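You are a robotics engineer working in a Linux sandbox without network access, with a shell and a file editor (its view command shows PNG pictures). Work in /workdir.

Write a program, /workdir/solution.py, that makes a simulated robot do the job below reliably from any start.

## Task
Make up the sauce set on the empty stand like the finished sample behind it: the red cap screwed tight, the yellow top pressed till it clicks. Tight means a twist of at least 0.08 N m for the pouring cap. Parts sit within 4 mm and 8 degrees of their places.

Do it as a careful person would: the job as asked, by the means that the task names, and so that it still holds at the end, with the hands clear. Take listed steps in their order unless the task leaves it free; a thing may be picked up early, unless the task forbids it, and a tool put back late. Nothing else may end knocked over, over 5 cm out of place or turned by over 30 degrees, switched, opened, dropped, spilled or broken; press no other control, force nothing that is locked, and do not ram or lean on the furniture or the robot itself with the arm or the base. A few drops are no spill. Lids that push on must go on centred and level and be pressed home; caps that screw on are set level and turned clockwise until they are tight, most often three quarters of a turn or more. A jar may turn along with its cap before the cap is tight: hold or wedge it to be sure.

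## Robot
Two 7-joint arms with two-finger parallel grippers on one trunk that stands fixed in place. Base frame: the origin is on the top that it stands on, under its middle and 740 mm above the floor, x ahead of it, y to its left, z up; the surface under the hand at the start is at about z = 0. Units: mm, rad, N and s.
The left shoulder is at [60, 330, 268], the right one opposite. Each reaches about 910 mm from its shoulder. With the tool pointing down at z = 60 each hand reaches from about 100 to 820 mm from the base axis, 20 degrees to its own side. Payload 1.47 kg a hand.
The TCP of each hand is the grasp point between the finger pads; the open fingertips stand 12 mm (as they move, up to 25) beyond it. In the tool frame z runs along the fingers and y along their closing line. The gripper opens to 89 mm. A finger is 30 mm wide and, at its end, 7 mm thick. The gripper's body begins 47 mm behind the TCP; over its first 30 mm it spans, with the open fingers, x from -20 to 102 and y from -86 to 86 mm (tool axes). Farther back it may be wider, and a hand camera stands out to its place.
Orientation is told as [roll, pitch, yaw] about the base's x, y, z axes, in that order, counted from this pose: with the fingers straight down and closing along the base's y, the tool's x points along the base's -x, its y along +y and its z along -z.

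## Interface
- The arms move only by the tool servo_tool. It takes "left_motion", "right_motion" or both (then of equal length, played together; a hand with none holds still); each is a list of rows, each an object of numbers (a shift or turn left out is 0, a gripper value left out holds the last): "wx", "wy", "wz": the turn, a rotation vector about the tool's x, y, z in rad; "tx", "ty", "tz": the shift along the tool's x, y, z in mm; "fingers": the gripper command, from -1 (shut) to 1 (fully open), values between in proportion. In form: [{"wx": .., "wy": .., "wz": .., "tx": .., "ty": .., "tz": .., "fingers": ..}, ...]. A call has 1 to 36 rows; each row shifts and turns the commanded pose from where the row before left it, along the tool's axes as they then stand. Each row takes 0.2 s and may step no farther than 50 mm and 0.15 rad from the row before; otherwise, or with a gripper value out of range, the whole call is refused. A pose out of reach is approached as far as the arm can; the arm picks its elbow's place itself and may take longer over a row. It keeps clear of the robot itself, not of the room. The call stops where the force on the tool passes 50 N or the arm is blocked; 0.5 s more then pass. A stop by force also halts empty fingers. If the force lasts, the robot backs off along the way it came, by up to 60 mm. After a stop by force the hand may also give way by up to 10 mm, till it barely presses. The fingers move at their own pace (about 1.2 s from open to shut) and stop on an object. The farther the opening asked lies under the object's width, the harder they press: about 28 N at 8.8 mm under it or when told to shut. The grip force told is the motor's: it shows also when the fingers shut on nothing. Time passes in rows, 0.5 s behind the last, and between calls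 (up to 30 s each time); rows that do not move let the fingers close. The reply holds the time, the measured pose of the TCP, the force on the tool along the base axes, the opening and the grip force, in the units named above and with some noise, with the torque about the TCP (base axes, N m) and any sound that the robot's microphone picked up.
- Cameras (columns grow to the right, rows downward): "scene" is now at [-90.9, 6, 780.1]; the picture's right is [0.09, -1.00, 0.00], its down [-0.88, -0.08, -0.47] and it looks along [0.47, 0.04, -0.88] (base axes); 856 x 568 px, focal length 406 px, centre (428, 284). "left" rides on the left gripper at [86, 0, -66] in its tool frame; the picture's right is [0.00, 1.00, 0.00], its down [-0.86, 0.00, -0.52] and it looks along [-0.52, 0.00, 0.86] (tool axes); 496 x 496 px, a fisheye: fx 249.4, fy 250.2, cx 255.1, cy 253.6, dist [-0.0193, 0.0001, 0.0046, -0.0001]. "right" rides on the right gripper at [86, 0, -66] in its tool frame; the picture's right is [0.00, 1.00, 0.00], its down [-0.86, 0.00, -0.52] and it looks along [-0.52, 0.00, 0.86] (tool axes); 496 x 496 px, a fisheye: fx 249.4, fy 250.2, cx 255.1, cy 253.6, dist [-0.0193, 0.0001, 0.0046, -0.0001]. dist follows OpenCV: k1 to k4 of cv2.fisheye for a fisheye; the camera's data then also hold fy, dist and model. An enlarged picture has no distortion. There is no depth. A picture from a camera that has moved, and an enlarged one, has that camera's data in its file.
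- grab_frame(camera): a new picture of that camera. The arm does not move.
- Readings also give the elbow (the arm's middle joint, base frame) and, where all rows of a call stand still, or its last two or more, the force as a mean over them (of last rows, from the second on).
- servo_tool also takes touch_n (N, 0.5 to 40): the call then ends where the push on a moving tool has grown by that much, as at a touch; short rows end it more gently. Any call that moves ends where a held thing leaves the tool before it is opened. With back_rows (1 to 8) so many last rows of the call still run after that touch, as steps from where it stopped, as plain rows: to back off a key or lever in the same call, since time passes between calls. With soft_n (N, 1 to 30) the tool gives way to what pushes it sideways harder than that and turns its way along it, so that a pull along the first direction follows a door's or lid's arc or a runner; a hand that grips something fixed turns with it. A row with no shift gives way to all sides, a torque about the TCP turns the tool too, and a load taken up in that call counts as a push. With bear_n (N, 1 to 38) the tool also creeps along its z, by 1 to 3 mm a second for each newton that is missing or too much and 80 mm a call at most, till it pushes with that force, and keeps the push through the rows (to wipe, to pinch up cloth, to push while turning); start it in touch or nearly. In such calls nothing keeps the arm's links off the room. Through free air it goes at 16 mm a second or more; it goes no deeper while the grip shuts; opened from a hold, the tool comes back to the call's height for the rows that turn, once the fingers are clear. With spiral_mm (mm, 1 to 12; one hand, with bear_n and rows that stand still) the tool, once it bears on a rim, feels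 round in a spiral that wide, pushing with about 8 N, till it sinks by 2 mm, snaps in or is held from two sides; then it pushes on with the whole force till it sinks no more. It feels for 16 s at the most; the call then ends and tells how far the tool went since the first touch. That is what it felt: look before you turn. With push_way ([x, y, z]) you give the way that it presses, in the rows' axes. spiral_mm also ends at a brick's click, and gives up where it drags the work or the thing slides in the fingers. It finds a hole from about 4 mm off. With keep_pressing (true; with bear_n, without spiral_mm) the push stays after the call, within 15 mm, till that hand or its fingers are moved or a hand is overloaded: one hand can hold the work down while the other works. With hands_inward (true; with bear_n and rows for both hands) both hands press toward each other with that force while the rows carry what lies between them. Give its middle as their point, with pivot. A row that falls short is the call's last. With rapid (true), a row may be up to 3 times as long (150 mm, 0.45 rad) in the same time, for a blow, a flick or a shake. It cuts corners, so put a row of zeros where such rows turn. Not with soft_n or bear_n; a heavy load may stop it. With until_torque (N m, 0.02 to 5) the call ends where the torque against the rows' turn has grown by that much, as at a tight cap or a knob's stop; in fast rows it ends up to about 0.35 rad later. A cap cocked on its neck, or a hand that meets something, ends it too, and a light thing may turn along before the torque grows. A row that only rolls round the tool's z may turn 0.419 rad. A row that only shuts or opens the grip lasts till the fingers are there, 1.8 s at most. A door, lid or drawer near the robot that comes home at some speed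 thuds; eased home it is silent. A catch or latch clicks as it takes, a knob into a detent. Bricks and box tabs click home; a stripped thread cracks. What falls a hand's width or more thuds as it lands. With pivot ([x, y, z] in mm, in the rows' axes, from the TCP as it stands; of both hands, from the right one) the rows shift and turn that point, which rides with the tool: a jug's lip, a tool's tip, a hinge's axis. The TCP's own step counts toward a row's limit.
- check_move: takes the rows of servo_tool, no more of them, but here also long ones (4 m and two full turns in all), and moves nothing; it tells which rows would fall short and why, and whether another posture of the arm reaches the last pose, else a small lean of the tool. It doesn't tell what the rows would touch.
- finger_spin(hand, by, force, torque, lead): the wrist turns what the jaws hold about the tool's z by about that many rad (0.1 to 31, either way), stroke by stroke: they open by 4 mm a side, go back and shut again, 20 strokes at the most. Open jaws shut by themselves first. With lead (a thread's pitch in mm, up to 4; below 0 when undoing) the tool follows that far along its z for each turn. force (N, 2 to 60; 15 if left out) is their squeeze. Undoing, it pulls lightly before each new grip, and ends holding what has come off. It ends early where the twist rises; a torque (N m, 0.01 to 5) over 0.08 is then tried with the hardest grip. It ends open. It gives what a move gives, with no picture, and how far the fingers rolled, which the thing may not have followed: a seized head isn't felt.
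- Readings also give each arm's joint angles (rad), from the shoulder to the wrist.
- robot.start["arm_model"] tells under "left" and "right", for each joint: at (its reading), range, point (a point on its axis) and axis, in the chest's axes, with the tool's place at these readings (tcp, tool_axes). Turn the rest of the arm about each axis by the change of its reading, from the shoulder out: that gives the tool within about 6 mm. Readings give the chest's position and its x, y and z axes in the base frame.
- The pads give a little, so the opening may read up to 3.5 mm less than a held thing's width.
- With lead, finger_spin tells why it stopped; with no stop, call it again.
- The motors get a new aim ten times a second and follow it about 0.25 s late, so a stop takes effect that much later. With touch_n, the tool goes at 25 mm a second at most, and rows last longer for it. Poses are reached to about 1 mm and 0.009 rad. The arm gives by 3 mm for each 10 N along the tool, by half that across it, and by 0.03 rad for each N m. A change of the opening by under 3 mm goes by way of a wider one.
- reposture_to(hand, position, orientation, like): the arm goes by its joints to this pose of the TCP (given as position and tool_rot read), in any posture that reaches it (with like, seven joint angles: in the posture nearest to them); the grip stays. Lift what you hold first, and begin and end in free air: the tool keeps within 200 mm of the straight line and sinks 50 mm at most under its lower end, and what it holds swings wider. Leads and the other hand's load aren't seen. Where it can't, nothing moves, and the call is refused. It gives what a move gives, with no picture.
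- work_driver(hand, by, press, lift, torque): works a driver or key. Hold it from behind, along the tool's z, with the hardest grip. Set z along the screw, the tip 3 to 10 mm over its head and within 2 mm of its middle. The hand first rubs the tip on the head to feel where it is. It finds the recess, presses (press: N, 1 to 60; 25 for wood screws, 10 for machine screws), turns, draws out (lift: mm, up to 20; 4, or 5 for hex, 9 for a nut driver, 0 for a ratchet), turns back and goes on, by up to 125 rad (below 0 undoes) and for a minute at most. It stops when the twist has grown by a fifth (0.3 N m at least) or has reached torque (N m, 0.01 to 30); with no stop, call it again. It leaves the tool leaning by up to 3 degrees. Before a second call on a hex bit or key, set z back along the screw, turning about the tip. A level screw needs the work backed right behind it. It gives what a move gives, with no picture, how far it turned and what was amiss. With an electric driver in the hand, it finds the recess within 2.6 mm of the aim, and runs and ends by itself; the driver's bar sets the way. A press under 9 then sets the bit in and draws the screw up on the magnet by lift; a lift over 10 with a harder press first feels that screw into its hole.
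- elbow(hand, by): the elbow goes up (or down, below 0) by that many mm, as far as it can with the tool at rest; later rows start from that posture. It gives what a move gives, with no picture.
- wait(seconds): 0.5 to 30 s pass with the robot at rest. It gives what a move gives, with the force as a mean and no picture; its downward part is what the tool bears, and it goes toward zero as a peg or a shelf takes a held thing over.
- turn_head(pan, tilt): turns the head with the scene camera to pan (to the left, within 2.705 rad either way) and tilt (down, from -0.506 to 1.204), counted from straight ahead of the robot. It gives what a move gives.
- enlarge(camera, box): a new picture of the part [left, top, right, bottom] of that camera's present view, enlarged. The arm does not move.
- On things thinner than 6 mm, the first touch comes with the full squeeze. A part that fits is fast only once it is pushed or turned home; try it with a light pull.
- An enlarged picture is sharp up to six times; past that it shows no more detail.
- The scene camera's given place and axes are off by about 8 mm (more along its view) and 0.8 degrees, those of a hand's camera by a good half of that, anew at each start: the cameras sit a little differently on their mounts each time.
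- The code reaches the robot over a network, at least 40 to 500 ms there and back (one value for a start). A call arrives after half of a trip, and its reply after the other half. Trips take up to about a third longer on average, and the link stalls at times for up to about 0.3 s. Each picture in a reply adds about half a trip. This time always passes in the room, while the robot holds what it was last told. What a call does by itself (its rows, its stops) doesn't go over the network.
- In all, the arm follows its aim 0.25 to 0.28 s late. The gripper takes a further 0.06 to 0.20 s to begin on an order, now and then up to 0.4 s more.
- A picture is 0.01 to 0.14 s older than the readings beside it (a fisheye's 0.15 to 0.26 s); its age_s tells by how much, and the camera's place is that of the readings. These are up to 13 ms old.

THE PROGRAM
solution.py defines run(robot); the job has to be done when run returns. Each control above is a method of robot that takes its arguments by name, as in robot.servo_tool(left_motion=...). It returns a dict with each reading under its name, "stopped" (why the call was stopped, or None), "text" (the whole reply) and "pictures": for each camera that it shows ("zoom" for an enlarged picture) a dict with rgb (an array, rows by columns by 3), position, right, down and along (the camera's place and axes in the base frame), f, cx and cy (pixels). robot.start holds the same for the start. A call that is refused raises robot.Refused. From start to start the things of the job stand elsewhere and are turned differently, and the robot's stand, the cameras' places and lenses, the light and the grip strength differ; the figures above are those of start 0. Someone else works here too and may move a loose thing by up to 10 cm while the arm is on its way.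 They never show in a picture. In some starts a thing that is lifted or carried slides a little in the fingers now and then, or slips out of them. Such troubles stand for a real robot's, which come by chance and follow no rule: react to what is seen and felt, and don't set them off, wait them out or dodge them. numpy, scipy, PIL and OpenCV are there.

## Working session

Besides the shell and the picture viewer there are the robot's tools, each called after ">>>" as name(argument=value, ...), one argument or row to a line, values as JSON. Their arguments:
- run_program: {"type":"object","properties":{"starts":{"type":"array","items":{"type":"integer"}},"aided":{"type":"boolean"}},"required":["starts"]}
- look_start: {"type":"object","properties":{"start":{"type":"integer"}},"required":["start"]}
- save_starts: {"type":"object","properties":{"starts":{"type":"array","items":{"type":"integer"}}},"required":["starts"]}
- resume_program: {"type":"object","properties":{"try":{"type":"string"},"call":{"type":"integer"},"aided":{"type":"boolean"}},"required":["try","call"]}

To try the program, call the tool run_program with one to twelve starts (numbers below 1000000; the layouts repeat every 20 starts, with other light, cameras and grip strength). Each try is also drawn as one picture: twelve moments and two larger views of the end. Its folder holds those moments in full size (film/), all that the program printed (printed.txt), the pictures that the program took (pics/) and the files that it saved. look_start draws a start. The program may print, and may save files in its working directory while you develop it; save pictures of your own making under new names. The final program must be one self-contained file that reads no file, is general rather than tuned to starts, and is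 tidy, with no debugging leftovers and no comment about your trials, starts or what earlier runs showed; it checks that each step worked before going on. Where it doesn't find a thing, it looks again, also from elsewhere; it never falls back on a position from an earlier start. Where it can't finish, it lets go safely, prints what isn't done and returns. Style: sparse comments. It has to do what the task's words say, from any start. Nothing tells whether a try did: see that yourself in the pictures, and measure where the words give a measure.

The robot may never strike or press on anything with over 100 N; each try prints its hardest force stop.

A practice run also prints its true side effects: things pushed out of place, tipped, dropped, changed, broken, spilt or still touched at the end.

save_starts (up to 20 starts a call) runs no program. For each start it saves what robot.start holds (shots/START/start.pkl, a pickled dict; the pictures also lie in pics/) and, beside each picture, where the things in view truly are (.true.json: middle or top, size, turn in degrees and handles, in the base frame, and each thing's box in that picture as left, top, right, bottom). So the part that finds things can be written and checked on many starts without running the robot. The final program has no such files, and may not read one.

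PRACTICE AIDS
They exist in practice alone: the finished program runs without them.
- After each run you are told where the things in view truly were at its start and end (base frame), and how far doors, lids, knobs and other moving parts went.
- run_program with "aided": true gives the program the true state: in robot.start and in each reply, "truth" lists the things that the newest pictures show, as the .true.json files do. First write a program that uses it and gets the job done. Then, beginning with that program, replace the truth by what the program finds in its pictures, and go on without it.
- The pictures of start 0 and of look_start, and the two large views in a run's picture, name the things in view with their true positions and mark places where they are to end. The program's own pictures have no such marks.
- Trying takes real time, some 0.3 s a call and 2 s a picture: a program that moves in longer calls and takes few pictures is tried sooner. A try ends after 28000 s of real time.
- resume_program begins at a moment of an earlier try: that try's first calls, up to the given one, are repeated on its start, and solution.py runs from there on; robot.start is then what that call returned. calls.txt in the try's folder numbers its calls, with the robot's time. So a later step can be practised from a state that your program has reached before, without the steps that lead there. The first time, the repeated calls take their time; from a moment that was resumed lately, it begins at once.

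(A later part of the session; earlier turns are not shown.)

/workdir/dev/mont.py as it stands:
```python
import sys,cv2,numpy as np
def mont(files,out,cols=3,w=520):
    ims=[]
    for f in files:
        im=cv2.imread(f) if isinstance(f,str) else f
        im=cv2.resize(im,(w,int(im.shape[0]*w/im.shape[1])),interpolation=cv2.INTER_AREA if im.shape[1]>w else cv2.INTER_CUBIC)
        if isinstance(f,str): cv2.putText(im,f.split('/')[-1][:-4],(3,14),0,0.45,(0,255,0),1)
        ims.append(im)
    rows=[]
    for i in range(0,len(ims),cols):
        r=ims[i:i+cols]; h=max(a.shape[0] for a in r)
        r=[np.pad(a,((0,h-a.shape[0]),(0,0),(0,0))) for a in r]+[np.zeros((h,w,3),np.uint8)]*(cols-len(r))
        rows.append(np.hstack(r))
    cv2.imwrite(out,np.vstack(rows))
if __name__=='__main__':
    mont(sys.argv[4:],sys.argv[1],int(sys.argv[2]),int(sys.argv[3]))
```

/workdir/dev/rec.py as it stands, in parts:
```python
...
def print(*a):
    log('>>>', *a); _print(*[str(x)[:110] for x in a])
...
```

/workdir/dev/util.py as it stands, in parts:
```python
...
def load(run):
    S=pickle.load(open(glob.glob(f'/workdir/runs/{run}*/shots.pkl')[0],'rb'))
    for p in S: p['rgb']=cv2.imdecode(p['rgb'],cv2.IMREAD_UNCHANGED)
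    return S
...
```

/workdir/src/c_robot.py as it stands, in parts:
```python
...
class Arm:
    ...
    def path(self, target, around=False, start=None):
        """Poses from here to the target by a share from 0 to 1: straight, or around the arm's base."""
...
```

```bash
cd /workdir; cat src/e_job.py
```

```text
# ---------------------------------------------------------------- the job

NAMES = {'tin': 'spice tin', 'bottle': 'sauce bottle', 'pot': 'mustard pot', 'picks': 'toothpick pot',
         'lid': 'mustard lid', 'cap': 'red cap', 'top': 'yellow top', 'sign': 'table sign', 'stand': 'stand'}
# Height of the fingertips above the part's foot, and its width there.
GRIPS = {'tin': (25, 36), 'bottle': (25, 48), 'pot': (25, 40), 'picks': (25, 28), 'lid': (14, 14), 'cap': (3, 34),
         'top': (2, 37), 'sign': (82, 6)}
# Heights above its home at which a part's foot meets the rim, and at which it comes to rest.
SEATS = {**dict.fromkeys(HOMES, (20, 0)), 'lid': (7, 0), 'cap': (13, 6), 'top': (9, 2)}
STEPS = 'tin', 'bottle', 'pot', 'picks', 'lid', 'cap', 'screw', 'top', 'click', 'sign'
NEEDS = {**UNDER, 'screw': 'cap', 'click': 'top'}
HEADINGS = np.arange(24) * rad(15)
SPARE, CARRY, PITCH = 18, 150, 3.0


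def grasp_of(name, pose, heading, tilt):
    """The tool pose that holds a standing part."""
    height, width = GRIPS[name]
    pad = apply(pose, np.array([0, 0, height + 10 + 15 * abs(np.sin(tilt))]))
    return tool(pad, heading, tilt) @ frame((0, 0, 10 - tip_length(width)))


def gripping(arm, name):
    return -4.5 < arm.opening - GRIPS[name][1] < 3 and arm.reading('grip_force') > 8


def middle(name, pose):
    return apply(pose, np.array([0, 0, SHAPES[name].height / 2]))


def misturn(name, pose, home):
    """How far a part is turned from its home, where that can be seen."""
    return wrap(yaw_of(pose) - yaw_of(home), np.pi) if name in ('tin', 'sign') else 0.0


class Job:
    def __init__(self, robot):
        self.rig = Rig(robot)
        self.arms = [Arm(self.rig, side) for side in ('left', 'right')]
        self.table = Table(self.arms)
        self.finished, self.given_up, self.tried = set(), set(), []
        self.head = self.held = self.source = None

    # -- looking

    def go_over(self, arm, pose, opening=89):
        """Bring one hand high over a pose, the other out of its way, and look around."""
        for other in self.arms:
            if other is not arm:
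                other.park()
        arm.rise()
        arm.jump(arm.over(pose), opening)
        if arm.calibrated:
            self.table.review(arm.look())

    def head_view(self, points):
        return View(self.rig.call('enlarge', camera='scene', box=self.head.box(points))['pictures']['zoom'])

    def look_from_head(self):
        for arm in self.arms:
            arm.park()
        for pan, tilt in ((0, 1.1), (0.25, 0.95), (-0.25, 1.2)):
            self.rig.call('turn_head', pan=pan, tilt=tilt)
            self.rig.call('wait', seconds=0.5)
            self.head = Camera(self.rig.call('grab_frame', camera='scene')['pictures']['scene'])
            self.table.review(self.head_view(grid([100, 660], [-300, 300], [0, 120])), ('stand', 'sample'), np.inf)
            if 'stand' in self.table.poses:
                return
        raise Trouble('the empty stand is not to be seen')

    def watch(self, arm, busy, place):
        """Bring a hand to where its camera sees the face of a sign that the other hand has at that place."""
        links, obstacles = busy.spine(busy.reading('joint angles')), [busy.hand()] + self.table.fixtures
        poses = [tool(apply(at_height(place, HIGH), 200 * np.array([np.sin(a), np.cos(a), 0])), yaw_of(place) - a + flip)
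                 for a in grid([0, np.pi], span(0.5, 0.5)).sum(1) for flip in (0, np.pi)]
        for pose in sorted(poses, key=arm.strain):
            if (arm.strain(pose) < np.inf and clearance([(gripper(40), pose)], obstacles) > 30
                    and norm(arm.spine(arm.posture(pose))[:, None] - links, axis=2).min() > 150):
                return arm.jump(pose, 40)
        raise Trouble('there is no room to look at the table sign')

    def front_view(self, arm, extra):
        """A close picture of the sign's place from the head, or from the idle hand if the head sees it edge on."""
        shape, stand, home = SHAPES['stand'], self.table.poses['stand'], self.table.home('sign')
        idle, others = self.arms[arm is self.arms[0]], self.table.bodies('stand') + [arm.hand()] + extra
        if abs(unit(self.head.eye - home[:3, 3]) @ home[:3, 1]) > 0.3:
            view = self.head_view(apply(stand, grid([-160, 160], [-75, 75], [0, 110])))
        else:
            if idle.parked:
                self.watch(idle, arm, home)
            view = idle.look(middle('sign', home), 120)
        seen = fit_standing(view, shape, stand, 30, others, 0.03)[0]
        seen, support = refine([view], shape, seen, (20, 20, 20, 0.02, 0.02, 0.02), others)
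        log('front', support, (seen - stand)[:3, 3], np.degrees(turn_of(seen @ inv(stand))))
        if support < 0.4:
            raise Trouble('the stand is not to be seen from the front')
        view.mount(inv(view.given) @ stand @ inv(seen) @ inv(view.inward))
        return view

    def calibrate(self, arm):
        """Find how the hand's camera really sits, from several views of the stand."""
        stand = self.table.poses['stand']
        bearing, close, wide = arm.bearing(stand), [], []
        for offset, turn in (((0, 0, HIGH), 0), ((10, 50, 175), 1.9), ((-20, -50, 175), 0.2), ((30, 0, 215), -1.9)):
            pose = tool(stand[:3, 3] + offset, bearing + turn)
            arm.move(pose, around=True) if close else self.go_over(arm, pose)
            wide.append(arm.look())
            close.append(arm.look(middle('stand', stand), 140))
        fix, stand, support = fit_mount(close, SHAPES['stand'], stand)
        if support < 0.55 or norm(fix[:3, 3]) > 25:
            self.table.forget('stand')
            raise Trouble(f'the {arm.side} camera could not be set by the stand')
        arm.fix, arm.calibrated, self.table.poses['stand'] = fix, True, stand
        for view in wide[::-1]:
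            view.mount(fix)
            self.table.review(view)

    def search(self):
        """Look from more and more places until nothing is missing."""
        for x, y, heading in ((300, 330, 0.5), (210, 100, 0.3), (430, 180, -0.6), (230, 200, -2.0), (330, 440, 1.8)):
            for arm in self.arms:
                if self.table.missing():
                    self.go_over(arm, tool((x, y * arm.outward, HIGH), heading * arm.outward))

    def get_ready(self, step):
        for arm in self.arms:
            if not arm.calibrated:
                if 'stand' not in self.table.poses:
                    self.look_from_head()
                self.calibrate(arm)
        missing = set(self.table.missing())
        if missing - self.given_up or missing & {'stand', 'holder' if step == 'sign' else step}:
            self.search()
            self.given_up = set(self.table.missing())
        for name in ('stand', step):
            if name in SHAPES and self.table.pose(name) is None:
                raise Trouble(f'the {NAMES[name]} is not to be seen')

    def measure(self, views, name, slack=(4, 4, 0, 0, 0, 0), extra=(), heights=None):
        """Fit a thing closely where it is believed to be, or at one of several heights there."""
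        shape, pose, others = SHAPES[name], self.table.pose(name), self.table.bodies(name) + list(extra)
        if name not in self.table.riders:
            pose = snap(views[0], shape, pose, 8, others=others)
        starts = [at_height(pose, z) for z in heights] if heights else [pose]
        pose, support = max((refine(views, shape, start, slack, others) for start in starts), key=second)
        log('measure', name, support, pose[:3, 3] - self.table.pose(name)[:3, 3], turn_of(pose @ inv(self.table.pose(name))))
        if support < 0.4:
            raise Trouble(f'the {NAMES[name]} is not where it was')
        return pose

    def measure_stand(self, view, extra=()):
        self.table.poses['stand'] = self.measure([view], 'stand', (2, 2, 0, 0, 0, 0.01), extra)

    def labelled(self, view, name, pose):
        """A part's pose, for the tin turned to where its label is."""
        faced = face_label(view, pose, self.table.bodies(name)) if name == 'tin' else None
        if name == 'tin': log('label', faced is not None, faced is not None and np.degrees(yaw_of(faced)))
        return pose if faced is None else faced

    def look_at(self, arm, name):
        """Take a close look at a part that is to be picked."""
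        table, shape = self.table, SHAPES[name]
        view = arm.look(middle(name, table.pose(name)), max(45, 0.7 * shape.height))
        if table.carrier(name) == 'holder':
            holder = fit_standing(view, SHAPES['signpost'], table.poses['holder'], 8, table.bodies('holder', name))[0]
            table.poses['holder'] = holder
        pose = self.measure([view], name, (4, 4, 0, 0, 0, 0) if shape.round else (1, 1, 0, 0.01, 0.01, 0.03))
        table.put(name, self.labelled(view, name, pose), table.carrier(name))
        return table.pose(name)

    # -- planning

    def cost(self, arm, pose, opening, obstacles):
        """How awkward and how cramped it is to come down to a pose; what was tried before costs more."""
        cost = arm.strain(pose) + 0.5 * arm.strain(arm.over(pose))
        if cost == np.inf:
            return cost
        hand = [(gripper(opening), pose)]
        gap = min(clearance(hand, obstacles), clearance([(gripper(opening), raised(pose, 50))], self.table.fixtures))
        if gap < 2 or points_of(hand)[:, 2].min() < 0:
            return np.inf
        return cost + 30 / gap + sum(1 + 3 * (norm(turn_of(inv(tried) @ pose)) < 0.3)
                                     for other, tried in self.tried if other is arm and apart(pose, tried) < 40)

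    def best_drop(self, arm, name, hold):
        """The cheapest tool pose that has a part at its home, as (cost, pose)."""
        home = raised(self.table.home(name), SEATS[name][1])
        drops = [home @ upright((0, 0, 0), turn) @ inv(hold)
                 for turn in ((0, np.pi) if name in ('tin', 'sign') else HEADINGS)]
        obstacles = self.table.bodies(name, 'stand', UNDER.get(name))
        return min(((self.cost(arm, drop, GRIPS[name][1] + 12, obstacles), drop) for drop in drops), key=first)

    def best_grasp(self, name):
        pose, obstacles = self.table.pose(name), self.table.bodies(name)
        headings = HEADINGS if SHAPES[name].round else yaw_of(pose) + np.array([0, np.pi])
        best = np.inf, None, None
        for tilt in sorted(span(0.75 if SHAPES[name].round else 1.1, 0.24), key=abs):
            for arm in self.arms:
                grasps = [grasp_of(name, pose, heading, tilt) for heading in headings if 6 * abs(tilt) < best[0]]
                costs = [self.cost(arm, grasp, GRIPS[name][1] + SPARE, obstacles) + 6 * abs(tilt) for grasp in grasps]
                for cost, grasp in sorted(zip(costs, grasps), key=first)[:8 if name == 'tin' else 2]:
                    if cost < best[0]:
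                        best = min(best, (cost + self.best_drop(arm, name, inv(grasp) @ pose)[0], arm, grasp), key=first)
        log('grasp', name, best[0], best[1] and (best[1].side, np.degrees(heading_of(best[2])), lean_of(best[2] @ DOWN)))
        if best[0] == np.inf:
            raise Trouble(f'there is no room to grip the {NAMES[name]}')
        return best[1:]

    # -- picking and placing

    def pick(self, name):
        table, (height, width) = self.table, GRIPS[name]
        arm, grasp = self.best_grasp(name)
        planned = table.pose(name)
        hold = inv(grasp) @ planned

        def aim(pose):
            """The planned grasp, moved along with the part."""
            if pose is None or 'stand' not in table.poses:
                raise Trouble(f'the {NAMES[name]} or the stand is gone from its place')
            turn = 0 if SHAPES[name].round else wrap(yaw_of(pose) - yaw_of(planned), np.pi)
            pad = np.array([0, 0, height + 10])
            moved = upright(apply(pose, pad), turn) @ frame(-apply(planned, pad)) @ grasp
            if apart(pose, planned) > 25 or self.cost(arm, moved, width + SPARE, table.bodies(name)) == np.inf:
                raise Trouble(f'the {NAMES[name]} or a thing beside it has moved')
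            return moved

        self.tried.append((arm, grasp))
        self.go_over(arm, grasp, width + SPARE)
        target, above = aim(table.pose(name)), SHAPES[name].height - height + 22
        drop = self.best_drop(arm, name, hold)[1]
        hover = raised(target, max(above, 150 - target[2, 3]))
        if not arm.can_follow([hover, target, hover, *arm.waypoints(arm.over(drop)), drop]):
            raise Trouble(f'the {arm.side} arm cannot take the {NAMES[name]} that way')
        arm.move(hover)
        table.review(arm.look())
        aim(table.pose(name))
        target = aim(self.look_at(arm, name))
        if self.best_drop(arm, name, inv(target) @ table.pose(name))[0] == np.inf:
            raise Trouble(f'the {NAMES[name]} could not be set down from that grip')
        for lift in (above, 0):
            if arm.feel(raised(target, lift), 3):
                raise Trouble(f'the hand touched something on its way to the {NAMES[name]}')
            target = aim(self.look_at(arm, name))
            arm.settle(raised(target, lift), within=0.8)
        arm.fingers(width - 12)
        log('gripped', name, arm.opening, arm.reading('grip_force'))
        if not gripping(arm, name):
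            raise Trouble(f'the {NAMES[name]} is not between the fingers')
        self.source = self.look_at(arm, name), table.carrier(name)
        self.held, table.in_hand = (arm, name, inv(arm.pose) @ table.pose(name)), name
        table.forget(name)
        arm.move(raised(arm.pose, 25), step=12)

    def check_grip(self):
        arm, name, _ = self.held
        if not gripping(arm, name):
            raise Trouble(f'the {NAMES[name]} has slipped out of the fingers')

    def check_hold(self, view):
        """Measure how the part lies in the fingers: it may have slid or swung, but most likely has not."""
        arm, name, hold = self.held
        shape, others, was = SHAPES[name], self.table.bodies(), arm.pose @ hold
        axes = upright(arm.pose[:3, 3], yaw_of(arm.pose))
        between = axes @ frame(turn=(np.pi / 2, 0, 0))

        def fit(start, slack, doubt):
            pose, support = refine([view], shape, start, slack, others, axes, (2, 1.2, 0.8))
            return support - doubt - 0.004 * norm(middle(name, pose) - middle(name, was)), pose

        fits = [fit(was, (0.3, 0.7, 0.3, 0, 0, 0), 0), fit(snap(view, shape, was, 3, step=1), (0.5, 0.5, 0.3, 0, 0, 0), 0.02)]
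        for slide in np.arange(0, shape.height - GRIPS[name][0], 5):
            fits.append(fit(snap(view, shape, raised(was, -slide), 4, (0,), others, between, 1), (1, 1, 1, 0, 0, 0), 0.03))
        merit, pose = max(fits, key=first)
        for swing in span(0.24, 0.08) if merit < 0.65 else ():
            start = snap(view, shape, pose, 4, (swing,), others, between, 1)
            fits.append(fit(start, (1, 1, 1, 0.01, 0.05, 0), 0.12))
< truncated lines 280-291 >
..., (np.pi / 2, 0, 0))
        start = snap(front, shape, was, 24, span(0.15, 0.05), others, face)

        def fit(guess):
            """The dark slot must not be taken for the sign's foot."""
            pose, support = refine([view, front], shape, guess, (4, 4, 1, 0.005, 0.01, 0.05), others, face, (2, 0.8))
            rows = apply(pose, grid(span(18, 3), [3 * np.sign(apply(inv(pose), front.eye)[1])], [2, 5, 20]))
            light = np.median(front.sample(front.lab, front.project(rows))[:, 0].reshape(-1, 3), 0)
            return pose, support * min(1, light.min() / light[2] + 0.3)

        pose, support = max(map(fit, [was] + [raised(start, z) for z in span(12, 3)]), key=second)
        log('sign', support, (start - was)[:3, 3], (pose - was)[:3, 3], np.degrees(turn_of(pose @ inv(was))))
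        if support < 0.4:
            raise Trouble('the table sign lies oddly in the fingers')
        self.held = arm, name, inv(arm.pose) @ pose

    def carry(self, target):
        arm, name, hold = self.held
        lift = CARRY - (arm.pose @ hold)[2, 3]
        if lift > 0:
            arm.move(arm.over(arm.pose, arm.pose[2, 3] + lift))
        arm.move(raised(target, CARRY - (target @ hold)[2, 3]), around=True)

    def lower(self, goal, depth, look=lambda: None):
        """Bring the held part `depth` down into the place that `goal` gives, in hops; tells whether it went in."""
        arm, name, _ = self.held

        def seat(lift):
            return raised(goal(), lift) @ inv(self.held[2])

        arm.feel(seat(depth + 12), 3)
        for hop in range(12):
            self.check_grip()
            look()
            nudge = frame(0.6 * max(0, hop - 1) ** 0.5 * np.array([np.cos(2.4 * hop), np.sin(2.4 * hop), 0]))
            if arm.pose[2, 3] < seat(depth + 3)[2, 3]:
                arm.move(at_height(arm.pose, seat(depth + 4)[2, 3]))
            arm.settle(nudge @ seat(depth + 3), self.held[2][:3, 3])
            touched = arm.feel(nudge @ seat(-6), 3, step=1.2)
            short = (arm.pose @ self.held[2] - goal())[2, 3]
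            log('down', name, touched, short, arm.reading('contact_force'), (arm.pose @ self.held[2] - goal())[:2, 3])
            if touched and -5 < short < 0.32 * depth:
                return True
            arm.move(raised(arm.pose, depth + 12 - short), step=12)
        return False

    def place(self):
        table, (arm, name, hold) = self.table, self.held
        (rim, rest), size = SEATS[name], max(50, 0.8 * SHAPES[name].height)
        cost, drop = self.best_drop(arm, name, hold)
        if cost == np.inf:
            raise Trouble(f'there is no room to set the {NAMES[name]} down')
        self.carry(drop)
        self.check_grip()
        wide = arm.look()
        wide.blockers.append((SHAPES[name], self.check_hold(arm.look(middle(name, arm.pose @ hold), size))))
        table.review(wide, ('stand',))
        if 'stand' not in table.poses or apart(table.home(name), drop @ hold) > 15:
            raise Trouble('the stand has moved')
        turn = yaw_of(drop @ hold) - yaw_of(table.home(name))
        turn = turn - wrap(turn, np.pi) if name in ('tin', 'sign') else turn

        def goal():
            return raised(table.home(name), rest) @ upright((0, 0, 0), turn)

        def look():
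            view = arm.look(middle(name, raised(table.home(name), rim + 4)), max(70, size))
            part = [(SHAPES[name], arm.pose @ self.held[2] if name == 'sign' else self.check_hold(view))]
            self.measure_stand(view, part)
            if name in UNDER:
                table.put(UNDER[name], self.measure([view], UNDER[name], (1, 1, 0, 0, 0, 0), part), 'stand')
            if name == 'sign':
                self.check_sign(view)

        if not self.lower(goal, rim - rest, look):
            raise Trouble(f'the {NAMES[name]} does not go in')
        table.put(name, goal(), 'stand')
        self.let_go()
        self.inspect(arm, name)

    def let_go(self):
        arm, name, _ = self.held
        arm.fingers(GRIPS[name][1] + 12)
        self.held = self.table.in_hand = None
        arm.move(raised(arm.pose, SHAPES[name].height - GRIPS[name][0] + 25), step=20)

    def inspect(self, arm, name):
        """See that a part sits in its place; if it doesn't, it counts as loose again."""
        table = self.table
        views = [arm.look(middle(name, table.pose(name)), 80)]
        self.measure_stand(views[0])
        if name == 'sign':
            views.append(self.front_view(arm, []))
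        believed, slack = table.pose(name), (2, 2, 1, 0, 0, 0) if SHAPES[name].round else (1, 1, 1, 0.03, 0.03, 0.03)
        try:
            pose = self.labelled(views[0], name, self.measure(views, name, slack, [arm.hand()]))
        except Trouble:
            table.forget(name)
            raise
        home = table.home(name)
        log('inspect', name, pose[:3, 3] - home[:3, 3], np.degrees(misturn(name, pose, home)), np.degrees(lean_of(pose)))
        if (apart(pose, home) > 3 or abs(pose[2, 3] - believed[2, 3]) > 3 or lean_of(pose) > rad(7)
                or abs(misturn(name, pose, home)) > rad(5)):
            table.put(name, pose)
            raise Trouble(f'the {NAMES[name]} does not sit right')
        table.put(name, at_height(pose, believed[2, 3]), 'stand')

    # -- the cap and the top

    def best_hold(self):
        """The hand that holds the bottle and its pose, the other hand and its poses through one stroke."""
        foot, width = self.table.pose('bottle')[:3, 3], GRIPS['bottle'][1]
        turns, obstacles = np.arange(48) * rad(7.5), self.table.bodies('bottle', 'cap')
        twists = [fingertips_at(foot + [0, 0, 82], turn, 0, 34) for turn in turns]
        holds = [fingertips_at(foot + [0, 0, 41], turn, -1.03, width) @ frame((0, 0, 3)) for turn in turns]
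        gaps = np.array([min(clearance([(gripper(44), raised(twist, z))], [(gripper(width), holds[0])])
                             for z in (0, 30, 70)) for twist in twists])
        best = np.inf, None
        for holder, turner in (self.arms, self.arms[::-1]):
            costs = np.array([self.cost(turner, twist, 44, obstacles) for twist in twists])
            if costs.min() == np.inf:
                continue
            links = turner.spine(turner.posture(twists[costs.argmin()]))
            for i in range(0, 48, 2):
                cost, room = self.cost(holder, holds[i], width + SPARE, obstacles), np.roll(gaps, i)
                if cost >= best[0]:
                    continue
                between = norm(holder.spine(holder.posture(holds[i]))[:, None] - links, axis=2).min()
                for start, length in grid(np.arange(48), np.arange(5, 16)) if between > 135 else ():
                    stroke = (start - np.arange(length + 1)) % 48
                    if room[stroke].min() > 4:
                        total = cost + costs[stroke].max() + 25 / room[stroke].min() + 50 / length + 600 / between
                        best = min(best, (total, (holder, holds[i], turner, [twists[k] for k in stroke])), key=first)
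        if best[1] is None:
            raise Trouble('there is no room to hold the bottle')
        log('hold plan', best[0], best[1][0].side, np.degrees(heading_of(best[1][1])), lean_of(best[1][1] @ DOWN), np.degrees([heading_of(best[1][3][0]), heading_of(best[1][3][-1])]))
        return best[1]

    def screw(self):
        table, width = self.table, GRIPS['bottle'][1]
        holder, hold, turner, stroke = self.best_hold()
        planned = table.pose('bottle')

        def follow(name):
            shift = (table.pose(name) - planned)[:3, 3] * [1, 1, 0] if 'stand' in table.poses else np.inf
            if norm(shift) > 10:
                raise Trouble('the stand has moved')
            return frame(shift)

        def look_at_cap():
            view = turner.look(middle('cap', table.pose('cap')), 45)
            heights = [HOMES['cap'][2, 3] + z for z in (0, 3, 6)]
            table.put('cap', self.measure([view], 'cap', (2, 2, 2, 0, 0, 0), [holder.hand()], heights), 'stand')
            return table.pose('cap')[2, 3] - HOMES['cap'][2, 3]

        self.tried += [(holder, hold), (turner, stroke[0])]
        self.go_over(holder, hold, width + SPARE)
        if not holder.can_follow([follow('bottle') @ hold]):
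            raise Trouble(f'the {holder.side} arm cannot reach the bottle that way')
        holder.move(raised(follow('bottle') @ hold, 95))
        view = holder.look(middle('bottle', planned), 90)
        self.measure_stand(view)
        table.put('bottle', self.measure([view], 'bottle'), 'stand')
        holder.settle(raised(follow('bottle') @ hold, 80), within=0.8)
        if holder.feel(follow('bottle') @ hold, 3):
            raise Trouble('the hand touched something on its way to the bottle')
        holder.settle(follow('bottle') @ hold)
        holder.fingers(width - 12)
        log('holding', holder.opening, holder.reading('contact_force'))
        if not gripping(holder, 'bottle'):
            raise Trouble('the bottle is not between the fingers')
        turner.jump(at_height(stroke[len(stroke) // 2], HIGH + 30), 44)
        turner.move(raised(follow('bottle') @ stroke[0], 45))
        look_at_cap()
        start = follow('cap') @ stroke[0]
        turner.settle(raised(start, 25))
        if turner.feel(start, 3):
            raise Trouble('the hand touched something on its way to the cap')
        tight = self.twist(turner, start, (len(stroke) - 1) * rad(7.5))
        turner.move(raised(turner.pose, 45), step=20)
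        gap = look_at_cap()
        log('cap', tight, gap)
        self.withdraw()
        if not tight or gap > 2:
            raise Trouble('the red cap is not tight')

    def twist(self, arm, start, angle):
        """Turn the cap clockwise, stroke by stroke, until it has resisted twice; tells whether it did."""
        stiff = 0
        for _ in range(int(7 * np.pi / angle)):
            step = min(0.025, angle / 20) if stiff else angle / np.ceil(angle / 0.1)
            rows = [{'wz': step, 'tz': PITCH * step / (2 * np.pi)}] * (20 if stiff else round(angle / step))
            arm.settle(start, within=0.6)
            arm.fingers(GRIPS['cap'][1] - 8)
            stopped = arm.servo(rows, until_torque=0.22)['stopped']
            stiff = stiff + 1 if stopped or abs(arm.reading('torque')[2]) > 0.12 else 0
            log('stroke', arm.opening, arm.reading('grip_force'), arm.reading('torque'), arm.reading('contact_force'), np.degrees(heading_of(arm.pose)), bool(stopped))
            arm.fingers(44)
            if stiff == 2:
                return True
            arm.servo([{'wz': -wrap(heading_of(start) - heading_of(arm.pose)) / 6}] * 6)
        return False

    def click(self):
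        table = self.table
        top = table.pose('top')
        crown, obstacles = top[:3, 3] + [0, 0, SHAPES['top'].height], table.bodies('top', 'tin')
        cost, arm, press = min(((self.cost(arm, pose, 0, obstacles), arm, pose) for arm in self.arms for pose in
                                (fingertips_at(crown, heading, 0, 0) for heading in HEADINGS)), key=first)
        if cost == np.inf:
            raise Trouble('there is no room to press the yellow top')
        self.tried.append((arm, press))
        self.go_over(arm, press, 40)
        if 'stand' not in table.poses or apart(top, table.pose('top')) > 10:
            raise Trouble('the stand has moved')
        arm.move(raised(press, 50))
        view = arm.look(crown, 70)
        self.measure_stand(view)
        press = frame((self.measure([view], 'top', (2, 2, 2, 0, 0, 0)) - top)[:3, 3] * [1, 1, 0]) @ press
        arm.fingers(0)
        arm.settle(raised(press, 6))
        for force, depth in ((2, 5), (14, 9), (14, 14)):
            if depth < 14 or 'snap' not in self.rig.sounds:
                arm.feel(raised(press, -depth), force, step=1)
                log('press', arm.pose[:3, 3] - press[:3, 3], arm.reading('contact_force'), self.rig.sounds)
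        arm.move(raised(press, 50), step=15)
        arm.fingers(40)
        view = arm.look(crown, 70)
        self.measure_stand(view)
        table.put('top', self.measure([view], 'top', (2, 2, 2, 0, 0, 0)), 'stand')
        log('top', (table.pose('top') - table.home('top'))[:3, 3])
        if 'snap' not in self.rig.sounds:
            raise Trouble('the yellow top has not clicked')

    # -- the whole

    def done(self, step):
        return step in self.finished or step in self.table.load('stand')

    def do(self, step):
        self.get_ready(step)
        if step in HOMES:
            self.pick(step)
            self.place()
        else:
            getattr(self, step)()
            self.finished.add(step)
        self.tried = []

    def withdraw(self):
        """Open the hands and park them, the upper one first."""
        for arm in sorted(self.arms, key=lambda arm: -arm.pose[2, 3]):
            if arm.reading('grip_force') > 5:
                arm.fingers(arm.opening + 14)
            arm.park()

    def put_back(self):
        """Set the held part down where it came from, or failing that where the hand is."""
        (arm, name, hold), (source, carrier) = self.held, self.source
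        try:
            self.carry(source @ inv(hold))
            if self.lower(lambda: source, 20):
                self.table.put(name, source, carrier)
        finally:
            if self.table.pose(name) is None:
                arm.feel(raised(arm.pose, -4 - (arm.pose @ hold)[2, 3]), 3, step=4)
            self.let_go()

    def recover(self):
        """After trouble: put back what is held, look what has changed and get out of the way."""
        if self.held and gripping(*self.held[:2]):
            self.put_back()
        self.held = self.table.in_hand = None
        busy = [arm for arm in self.arms if not arm.parked]
        if len(busy) == 1 and busy[0].calibrated:
            if busy[0].reading('grip_force') > 5:
                busy[0].fingers(busy[0].opening + 14)
            busy[0].rise()
            self.table.review(busy[0].look())
        self.withdraw()

    def attempt(self, action, *arguments):
        """Carry out an action; tells whether the robot is free to go on."""
        for _ in range(4):
            try:
                action(*arguments)
                return True
            except Trouble as trouble:
                print(f'Trouble: {trouble}.')
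                action, arguments = self.recover, ()
        return False

    def work(self):
        for step in 2 * STEPS:
            for _ in range(5):
                if not self.done(step) and (step not in NEEDS or self.done(NEEDS[step])):
                    log('STEP', step, self.rig.now['time'])
                    if not self.attempt(self.do, step):
                        return
        self.attempt(self.withdraw)


def run(robot):
    job = Job(robot)
    job.work()
    left = [step for step in STEPS if not job.done(step)]
    print('Not done: ' + ', '.join(left) if left else 'The sauce set is made up.')
```

```bash
cd /workdir; sed -n 272,300p src/e_job.py; cat dev/rec.py dev/build.sh dev/sum.sh dev/p_drop.py dev/ed.py; ls dev; ls; diff dev/src_024/c_robot.py src/c_robot.py
```

```text
        fits = [fit(was, (0.3, 0.7, 0.3, 0, 0, 0), 0), fit(snap(view, shape, was, 3, step=1), (0.5, 0.5, 0.3, 0, 0, 0), 0.02)]
        for slide in np.arange(0, shape.height - GRIPS[name][0], 5):
            fits.append(fit(snap(view, shape, raised(was, -slide), 4, (0,), others, between, 1), (1, 1, 1, 0, 0, 0), 0.03))
        merit, pose = max(fits, key=first)
        for swing in span(0.24, 0.08) if merit < 0.65 else ():
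            start = snap(view, shape, pose, 4, (swing,), others, between, 1)
            fits.append(fit(start, (1, 1, 1, 0.01, 0.05, 0), 0.12))
        merit, pose = max(fits, key=first)
        log('hold', name, merit, (pose - was)[:3, 3], np.degrees(lean_of(pose)), np.array([f[0] for f in fits]))
        if merit < 0.3:
            raise Trouble(f'the {NAMES[name]} lies oddly in the fingers')
        self.held = arm, name, inv(arm.pose) @ self.labelled(view, name, pose)
        return pose

    def check_sign(self, view):
        """The hand sees the sign only edge on, so it takes a second view to tell how it lies in the fingers."""
        arm, name, hold = self.held
        shape, others, was = SHAPES[name], self.table.bodies() + [arm.hand()], arm.pose @ hold
        front, face = self.front_view(arm, [(shape, was)]), was @ frame((0, 0, 20), (np.pi / 2, 0, 0))
        start = snap(front, shape, was, 24, span(0.15, 0.05), others, face)

        def fit(guess):
            """The dark slot must not be taken for the sign's foot."""
            pose, support = refine([view, front], shape, guess, (4, 4, 1, 0.005, 0.01, 0.05), others, face, (2, 0.8))
            rows = apply(pose, grid(span(18, 3), [3 * np.sign(apply(inv(pose), front.eye)[1])], [2, 5, 20]))
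            light = np.median(front.sample(front.lab, front.project(rows))[:, 0].reshape(-1, 3), 0)
            return pose, support * min(1, light.min() / light[2] + 0.3)



import pickle, time as _time
np.set_printoptions(precision=2, suppress=True, linewidth=250, legacy='1.25')
REC = [None]
def log(*a):
    r = REC[0]
    with open('log.txt', 'a') as f: _print('%6.1f #%d' % (r.now['time'], r.n) if r else '', *[round(float(x), 2) if isinstance(x, (float, np.floating)) else x for x in a], file=f)
import builtins
_print = builtins.print
def print(*a):
    log('>>>', *a); _print(*[str(x)[:110] for x in a])
class Rec:
    """dev only: logs pictures and truth"""
    def __init__(s,robot):
        s.r=robot; s.start=robot.start; s.Refused=robot.Refused; s.shots=[]; s.T={}; s.tag=''; s.now=robot.start; s.n=0; s.job=None; s.upd(robot.start); REC[0]=s
    def upd(s,r):
        if 'left_position' in r: s.now=r
        for t in r.get('truth',[]):
            o=s.T.get(t['name'])
            if o and not(s.job and s.job.held and t['name']==TN[s.job.held[1]]) and (norm(np.subtract(o['centre'],t['centre']))>2.5 or abs(o['tilt']-t['tilt'])>2):
                log('   TRUTH',t['name'],o['centre'],'->',t['centre'],'yaw',t['yaw'],'tilt',t['tilt'])
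            s.T[t['name']]=t
        if s.job and s.job.held:
            arm,name,hold=s.job.held
            if not r.get('pictures'): log('   HELD',name,arm.pose[:3,3].round(),arm.opening,arm.reading('grip_force'),arm.reading('contact_force'))
            for t in r.get('truth',[]) if r.get('pictures') else []:
                if t['name']==TN[name]:
                    p=arm.pose@hold; log('   TRUTH held',name,'err',np.array(t['centre'])-middle(name,p),'tilt',t['tilt'],'vs',np.degrees(lean_of(p)),'yaw',t['yaw'],'vs',np.degrees(yaw_of(p)))
    def __getattr__(s,name):
        def f(**kw):
            r=getattr(s.r,name)(**kw); s.n+=1; s.upd(r)
            odd={k:v for k,v in r.items() if k=='heard' or 'reach' in k or 'short' in k or (k=='stopped' and v and 'as was asked' not in v)}
            if odd and 'every row is in reach' not in odd and 'torque grew' not in str(odd): log('   REPLY',name,str(odd)[:420])
            if name in('grab_frame','enlarge'):
                pic=r['pictures']['zoom' if name=='enlarge' else kw['camera']]; j=s.job
                s.shots.append(dict(pic,rgb=cv2.imencode('.jpg',pic['rgb'],[cv2.IMWRITE_JPEG_QUALITY,96,cv2.IMWRITE_JPEG_SAMPLING_FACTOR,cv2.IMWRITE_JPEG_SAMPLING_FACTOR_444])[1],hand=kw['camera'],n=s.n,tag=s.tag,box=kw.get('box'),truth=dict(s.T),now={k:v for k,v in s.now.items() if k not in('pictures','text','truth','arm_model')},
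                    fix={a.side:a.fix for a in j.arms},poses={n:j.table.pose(n) for n in SHAPES if j.table.pose(n) is not None},held=j.held and j.held[1:]))
            return r
        return f
    def save(s): pickle.dump(s.shots,open('shots.pkl','wb'))
TN={'bottle':'sauce bottle','cap':'pouring cap','tin':'spice tin','top':'shaker top','pot':'mustard pot','lid':'mustard pot lid','picks':'toothpick pot','sign':'table number sign','holder':'sign holder','stand':'sauce stand'}
_init=Job.__init__
def _new(self,robot): _init(self,robot); robot.job=self
Job.__init__=_new
_run=run
def run(robot):
    robot=Rec(robot)
    try: _run(robot)
    finally:
        robot.save(); log('cpu',_time.process_time())
        if robot.T:
            st=robot.T['sauce stand']; st=upright((*st['centre'][:2],0),rad(st['yaw']))
            for n,h in HOMES.items():
                t=robot.T.get(TN[n])
                if t: log('FINAL',n,np.array(t['centre'])-middle(n,st@h),'turn',np.degrees(misturn(n,upright((0,0,0),rad(t['yaw'])),st@h)),'tilt',t['tilt'])
cd /workdir; cat src/*.py dev/rec.py > solution.py; python3 -c "import solution"
# usage: sum.sh RUNPREFIX : short digest of the logs
for d in /workdir/runs/$1*; do echo "== $(basename $d)"; awk '
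/HELD|STEP|label True|gripped|holding|stroke|grasp|hold plan|cpu/ {next}
/TRUTH held/ {last=$0; next}
/ hold [a-z]+ 0/ { s=$0; gsub(/[][]/," ",s); split(s,a," "); if (a[5]<0.55 || a[8]<-1.5 || a[8]>1.5 || a[9]>a[5]+0.08) {print last; print}; next}
/ measure / { if ($5<0.55) print; next}
/ down / { if ($6>1.5 || $6<-1.5) print; next}
/ inspect | press | top \[|heard.: .snap/ {next}
/FINAL/ { s=$0; gsub(/[][]/," ",s); split(s,a," "); if (a[5]*a[5]+a[6]*a[6]>9 || a[7]>1.6 || a[7]<-1.5 || a[9]>4 || a[9]<-4 || a[11]>2) print; next}
{print}' $(ls $d/log.txt 2>/dev/null || echo $d/printed.txt) | cut -c1-250; done

def _work(self):
    seed=int(abs(self.rig.robot.start['left_position'][0])*10)%1000; rng=np.random.default_rng(seed)
    height=[40,70,100,130][seed%4]
    for name in ('top','cap','lid','picks','pot','tin','bottle','sign'):
        try:
            self.get_ready(name); self.pick(name); arm,_,hold=self.held
            tilt=rng.choice([0.15,0.4,0.7])*rng.choice([-1,1]); p=raised(arm.pose,height-25)
            arm.move(p); q=p@frame(turn=(0,tilt,0))
            if arm.can_follow([q]): arm.move(q)
            else: tilt=0
            self.held=self.table.in_hand=None; arm.fingers(GRIPS[name][1]+14); self.rig.call('wait',seconds=1.0)
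            arm.rise(); arm.look(); t=self.rig.robot.T[TN[name]]
            log('DROP',name,height,tilt,np.array(t['centre'])-middle(name,self.source[0]),'z',t['centre'][2],'tilt',t['tilt'])
            arm.look(np.array(t['centre']),80)
            self.table.put(name,upright((*t['centre'][:2],0))); self.table.riders[name]=('stand',inv(self.table.poses['stand'])@self.table.poses.pop(name))
        except Trouble as e: print(e); self.attempt(self.recover)
    self.rig.robot.tag='after'
    for x, y, heading in ((300, 330, 0.5), (210, 100, 0.3), (430, 180, -0.6)):
        for arm in self.arms: self.go_over(arm, tool((x, y * arm.outward, HIGH), heading * arm.outward))
    self.withdraw(); self.head_view(grid([100, 660], [-400, 400], [0, 120]))
Job.work=_work
def sub(path, old, new, count=1):
    path='/workdir/src/'+path; s=open(path).read()
    assert s.count(old)>=1, (path, old)
    open(path,'w').write(s.replace(old,new,count))
def between(path, a, b, new):
    path='/workdir/src/'+path; s=open(path).read(); i=s.index(a); j=s.index(b,i)
    open(path,'w').write(s[:i]+new+s[j:])
acc.pkl
all0.png
all1.png
build.sh
c1.py
c2.py
c3.py
cal0.pkl
d1.py
det.pkl
e1.py
e2.py
e3.py
e3lib.py
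e4.py
e5.py
e6.py
e7.py
e8.py
e9.py
ed.py
fit0.py
fix0.pkl
fix1.pkl
fix_016.pkl
fixes.pkl
g1.py
g2.py
kin.py
lib0.py
m.png
m2.png
mont.py
p1.txt
p2.txt
p_drop.py
rec.py
src_020
src_024
sum.sh
t1.py
t10.py
t11.py
t12.py
t13.py
t14.py
t15.py
t16.py
t17.py
t18.py
t19.py
t2.py
t20.py
t21.py
t22.py
t23.py
t24.py
t25.py
t26.py
t27.py
t28.py
t29.py
t3.py
t30.py
t4.py
t5.py
t6.py
t7.py
t8.py
t9.py
util.py
v1.py
x8.py
dev
layouts.txt
pics
runs
shots
solution.py
src
start0
47a48,52
> def rows_needed(path, step):
>     pieces = [inv(path(share)) @ path(share + 0.1) for share in np.arange(10) / 10]
>     return int(10 * max(max(norm(m[:3, 3]) / step, norm(turn_of(m)) / 0.135) for m in pieces)) + 1
> 
> 
76c81
<         self.fix, self.calibrated, self.parked = np.eye(4), False, False
---
>         self.fix, self.calibrated, self.parked, self.width = np.eye(4), False, False, 0
142c147
<     def over(self, pose, height=HIGH):
---
>     def over(self, pose, height=HIGH, room=200):
145c150
<         return frame((*unit(out) * max(0, 200 - norm(out)), height - pose[2, 3])) @ pose
---
>         return frame((*unit(out) * max(0, room - norm(out)), height - pose[2, 3])) @ pose
198c203
<     def path(self, target, around=False):
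---
>     def path(self, target, around=False, start=None):
200c205
<         start = self.pose
---
>         start = self.pose if start is None else start
219,221d223
<     def waypoints(self, target):
<         return [self.path(target, around=True)(share) for share in np.arange(1, 7) / 6]
< 
224,225c226
<         pieces = [inv(at(s)) @ at(s + 0.1) for s in np.arange(10) / 10]
<         count = int(10 * max(max(norm(m[:3, 3]) / step, norm(turn_of(m)) / 0.135) for m in pieces)) + 1
---
>         count = rows_needed(at, step)
241,245c242,248
<     def rise(self, height=HIGH):
<         if self.pose[2, 3] < 140:
<             self.move(at_height(self.pose, 150))
<         if self.pose[2, 3] < height - 20:
<             self.move(self.over(self.pose, height))
---
>     def rise(self):
>         """Go up into free air, away from the arm's own shoulder."""
>         for height in (150, HIGH):
>             pose = self.pose
>             if pose[2, 3] < height - 15:
>                 ways = [at_height(pose, height)] * (height < HIGH) + [self.over(pose, height, room) for room in (200, 330)]
>                 self.move(next((way for way in ways if self.can_follow([way])), ways[0]))
248a252,259
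> 
>     def grip(self, width):
>         self.width = width
>         self.fingers(width - 12)
>         return self.gripping()
> 
>     def gripping(self):
>         return -4.5 < self.opening - self.width < 3 and self.reading('grip_force') > 8
```

```bash
cd /workdir; cat dev/util.py; cat dev/t30.py; for f in dev/t3[1-9].py; do echo "== $f"; cat $f; done; ls /tmp/*.pkl
```

```text
import sys,pickle,glob,json,time; sys.path.insert(0,'/workdir/dev')
from mont import mont
for f in sorted(glob.glob('/workdir/src/*.py')): exec(compile(open(f).read(),f,'exec'))
np.set_printoptions(precision=2,suppress=True,linewidth=200,legacy="1.25")
def log(*a): print(*[round(float(x),2) if isinstance(x,(float,np.floating)) else (tuple(round(float(y),2) if isinstance(y,(float,np.floating)) else y for y in x) if isinstance(x,tuple) else x) for x in a])
TN={'bottle':'sauce bottle','cap':'pouring cap','tin':'spice tin','top':'shaker top','pot':'mustard pot','lid':'mustard pot lid','picks':'toothpick pot','sign':'table number sign','holder':'sign holder','stand':'sauce stand'}
NT={v:k for k,v in TN.items()}
def tpose(t): return upright((*t['centre'][:2],t['foot_top_z'][0]),rad(t['yaw']))
def draw(v,items,size=400,crop=True):
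    px=np.vstack([v.project(apply(p,s.points)) for s,p,*_ in items]); c=(px.min(0)+px.max(0))/2; h=(px.max(0)-px.min(0)).max()*0.62
    if not crop: c=np.array(v.rgb.shape[1::-1])/2; h=c.max()
    k=size/2/h; M=np.array([[k,0,size/2-k*c[0]],[0,k,size/2-k*c[1]]]); im=cv2.warpAffine(v.picture['rgb'][:,:,::-1],M,(size,size),flags=cv2.INTER_CUBIC)
    for s,p,*o in items:
        cu=v.visible(s,p,*o)
        for q in (v.project(apply(p,cu[:,:3]))-c)*k+size/2: cv2.circle(im,(int(q[0]*16),int(q[1]*16)),14,(0,255,0),-1,cv2.LINE_AA,4)
    return im
def label(im,t,y=14): cv2.putText(im,t,(3,y),0,.45,(0,0,0),3); cv2.putText(im,t,(3,y),0,.45,(255,255,255),1); return im
def load(run):
    S=pickle.load(open(glob.glob(f'/workdir/runs/{run}*/shots.pkl')[0],'rb'))
    for p in S: p['rgb']=cv2.imdecode(p['rgb'],cv2.IMREAD_UNCHANGED)
    return S
def armpose(now,side):
    roll,pitch,yaw=now[side+'_tool_rot']
    return upright(now[side+'_position'],yaw)@frame(turn=(0,pitch,0))@frame(turn=(roll,0,0))@DOWN
def mkview(p,fix=np.eye(4)):
    b=[] if p['hand']=='scene' else [(gripper(round(p['now'][p['hand']+'_opening'])),armpose(p['now'],p['hand']))]
    return View(p,fix,b)
from util import *
import re
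ims=[]
for run in ('025_start0','025_start1','025_start2','025_start3','025_start7'):
    S={p['n']:p for p in load(run)}
    for l in open(f'runs/{run}/log.txt'):
        m=re.match(r'\s*\S+ #(\d+) DROP (\w+).* tilt (\d+)',l)
        if m and (m[2]=='sign' or (run in('025_start2','025_start0') and int(m[3])>0)):
            p=S[int(m[1])+1]; ims.append(label(cv2.resize(p['rgb'][:,:,::-1],(360,360),interpolation=cv2.INTER_AREA).copy(),run+' '+m[2]))
    if run=='025_start2':
        L=[p for p in S.values() if p['tag']=='after']; ims+=[cv2.resize(p['rgb'][:,:,::-1],(360,360),interpolation=cv2.INTER_AREA) for p in (L[0],L[3])]
cv2.imwrite('dev/m.png',np.vstack([np.hstack((ims+[ims[0]*0]*4)[i:i+4]) for i in range(0,len(ims),4)]))
== dev/t3[1-9].py
/tmp/held20.pkl
/tmp/held24.pkl
/tmp/lidviews.pklcat: 'dev/t3[1-9].py': No such file or directory
```

```bash
cd /workdir; grep -h "TRUTH sauce stand\|TRUTH sign holder" runs/02[0-4]*/log.txt runs/01*/printed.txt 2>/dev/null | head -20; echo; for n in tin bottle pot picks lid cap top sign; do echo -n "$n: "; grep -h -B2 "inspect $n" runs/024*/log.txt | grep "measure $n" | awk '{printf "%s ", $5}'; echo; done; ls runs | tail -8; cat layouts.txt | head -30; python3 - <<'E'
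import sys; sys.path.insert(0,'dev')
from util import *
S=load('025_start2'); print({(p['hand'],p['rgb'].shape,p['box'] is None) for p in S})
E
```

```text
 159.4 #97    TRUTH sauce stand [301.0, -46.0, 15.0] -> [302.0, -49.0, 15.0] yaw -90.0 tilt 0
 181.5 #119    TRUTH sauce stand [306.0, -53.0, 15.0] -> [309.0, -55.0, 15.0] yaw -92.0 tilt 0

tin: 0.85 0.77 0.83 0.77 0.75 0.83 0.77 0.84 0.77 0.74 0.78 0.8 
bottle: 0.88 0.88 0.81 0.89 0.88 0.77 0.87 0.86 0.88 0.82 0.88 0.8 
pot: 0.74 0.73 0.8 0.82 0.79 0.86 0.85 0.83 0.85 0.67 0.84 0.79 
picks: 0.89 0.82 0.84 0.87 0.75 0.77 0.84 0.81 0.8 0.78 0.84 0.88 
lid: 0.82 0.84 0.81 0.84 0.83 0.83 0.83 0.83 0.85 0.8 0.88 
cap: 0.85 0.88 0.87 0.88 0.9 0.89 0.87 0.86 0.88 0.88 0.88 0.84 
top: 0.9 0.91 0.94 0.95 0.87 0.88 0.94 0.88 0.88 0.85 0.91 0.88 
sign: 0.71 0.86 0.86 0.82 0.82 0.8 0.77 0.84 0.84 0.8 0.82 
024_start59
024_start85
025_start0
025_start1
025_start2
025_start3
025_start6
025_start7
--- 0 [372.6, 274.7, 353.2] [383.3, -79.6, 320.4] [0.087, 1.08] [-90.9   6.  780.1] 405.7 [0.1, -0.0, 267.9]
    mustard pot [434.0, -171.0, 23.0] [40.0, 40.0, 46.0] -32.0 0 [0.0, 46.0] {}
    mustard pot lid [476.0, 98.0, 14.0] [41.0, 41.0, 27.0] -76.0 0 [0.0, 27.0] {}
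    pouring cap [213.0, 164.0, 17.0] [34.0, 34.0, 34.0] -40.0 0 [0.0, 34.0] {}
    sample card [580.0, -180.0, 35.0] [160.0, 50.0, 70.0] -90.0 0 [0.0, 70.0] {}
    sample mustard pot [564.0, 30.0, 33.0] [40.0, 40.0, 46.0] -90.0 0 [10.0, 56.0] {}
    sample mustard pot lid [564.0, 30.0, 63.0] [41.0, 41.0, 27.0] -90.0 0 [49.0, 76.0] {}
    sample pouring cap [564.0, 162.0, 101.0] [34.0, 34.0, 34.0] -90.0 0 [84.0, 118.0] {}
    sample shaker top [564.0, 94.0, 69.0] [37.0, 37.0, 14.0] 0.0 0 [62.0, 76.0] {}
    sample toothpick pot [564.0, -30.0, 43.0] [28.0, 28.0, 65.0] -90.0 0 [10.0, 75.0] {}
    sauce bottle [260.0, -216.0, 44.0] [48.0, 48.0, 87.0] 34.0 0 [0.0, 87.0] {}
    sauce stand [340.0, 87.0, 15.0] [256.0, 100.0, 30.0] -84.0 0 [0.0, 30.0] {}
    shaker top [178.0, -215.0, 7.0] [37.0, 37.0, 14.0] 169.0 0 [0.0, 14.0] {}
    sign holder [261.0, 344.0, 12.0] [70.0, 60.0, 24.0] -68.0 0 [0.0, 24.0] {}
    spice tin [353.0, 323.0, 31.0] [36.0, 36.0, 61.0] 80.0 0 [0.0, 61.0] {}
    table number sign [261.0, 344.0, 66.0] [46.0, 6.0, 116.0] -68.0 0 [8.0, 124.0] {}
    toothpick pot [469.0, 266.0, 33.0] [28.0, 28.0, 65.0] -18.0 0 [0.0, 65.0] {}
--- 1 [376.1, 269.6, 296.2] [450.9, -103.9, 266.5] [0.017, 1.072] [-90.    1.2 780.8] 333.5 [0.0, 0.1, 268.1]
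    mustard pot [196.0, -164.0, 23.0] [40.0, 40.0, 46.0] 95.0 0 [0.0, 46.0] {}
    mustard pot lid [430.0, 27.0, 14.0] [41.0, 41.0, 27.0] -66.0 0 [0.0, 27.0] {}
    pouring cap [279.0, 250.0, 17.0] [34.0, 34.0, 34.0] -61.0 0 [0.0, 34.0] {}
    sample mustard pot [564.0, -20.0, 33.0] [40.0, 40.0, 46.0] -90.0 0 [10.0, 56.0] {}
    sample mustard pot lid [564.0, -20.0, 63.0] [41.0, 41.0, 27.0] -90.0 0 [49.0, 76.0] {}
    sample pouring cap [564.0, 112.0, 101.0] [34.0, 34.0, 34.0] -90.0 0 [84.0, 118.0] {}
    sample shaker top [564.0, 44.0, 69.0] [37.0, 37.0, 14.0] 0.0 0 [62.0, 76.0] {}
    sample spice tin [564.0, 44.0, 41.0] [36.0, 36.0, 61.0] 0.0 0 [10.0, 71.0] {}
    sample table number sign [614.0, 20.0, 68.0] [46.0, 6.0, 116.0] -90.0 0 [10.0, 126.0] {}
    sample toothpick pot [564.0, -80.0, 43.0] [28.0, 28.0, 65.0] -90.0 0 [10.0, 75.0] {}
    sauce bottle [408.0, -193.0, 44.0] [48.0, 48.0, 87.0] -84.0 0 [0.0, 87.0] {}
    sauce stand [289.0, 34.0, 15.0] [256.0, 100.0, 30.0] -104.0 0 [0.0, 30.0] {}
{('left', (496, 496, 3), True), ('scene', (568, 856, 3), False), ('left', (496, 496, 3), False), ('right', (496, 496, 3), True), ('right', (496, 496, 3), False), ('scene', (568, 856, 3), True)}
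```

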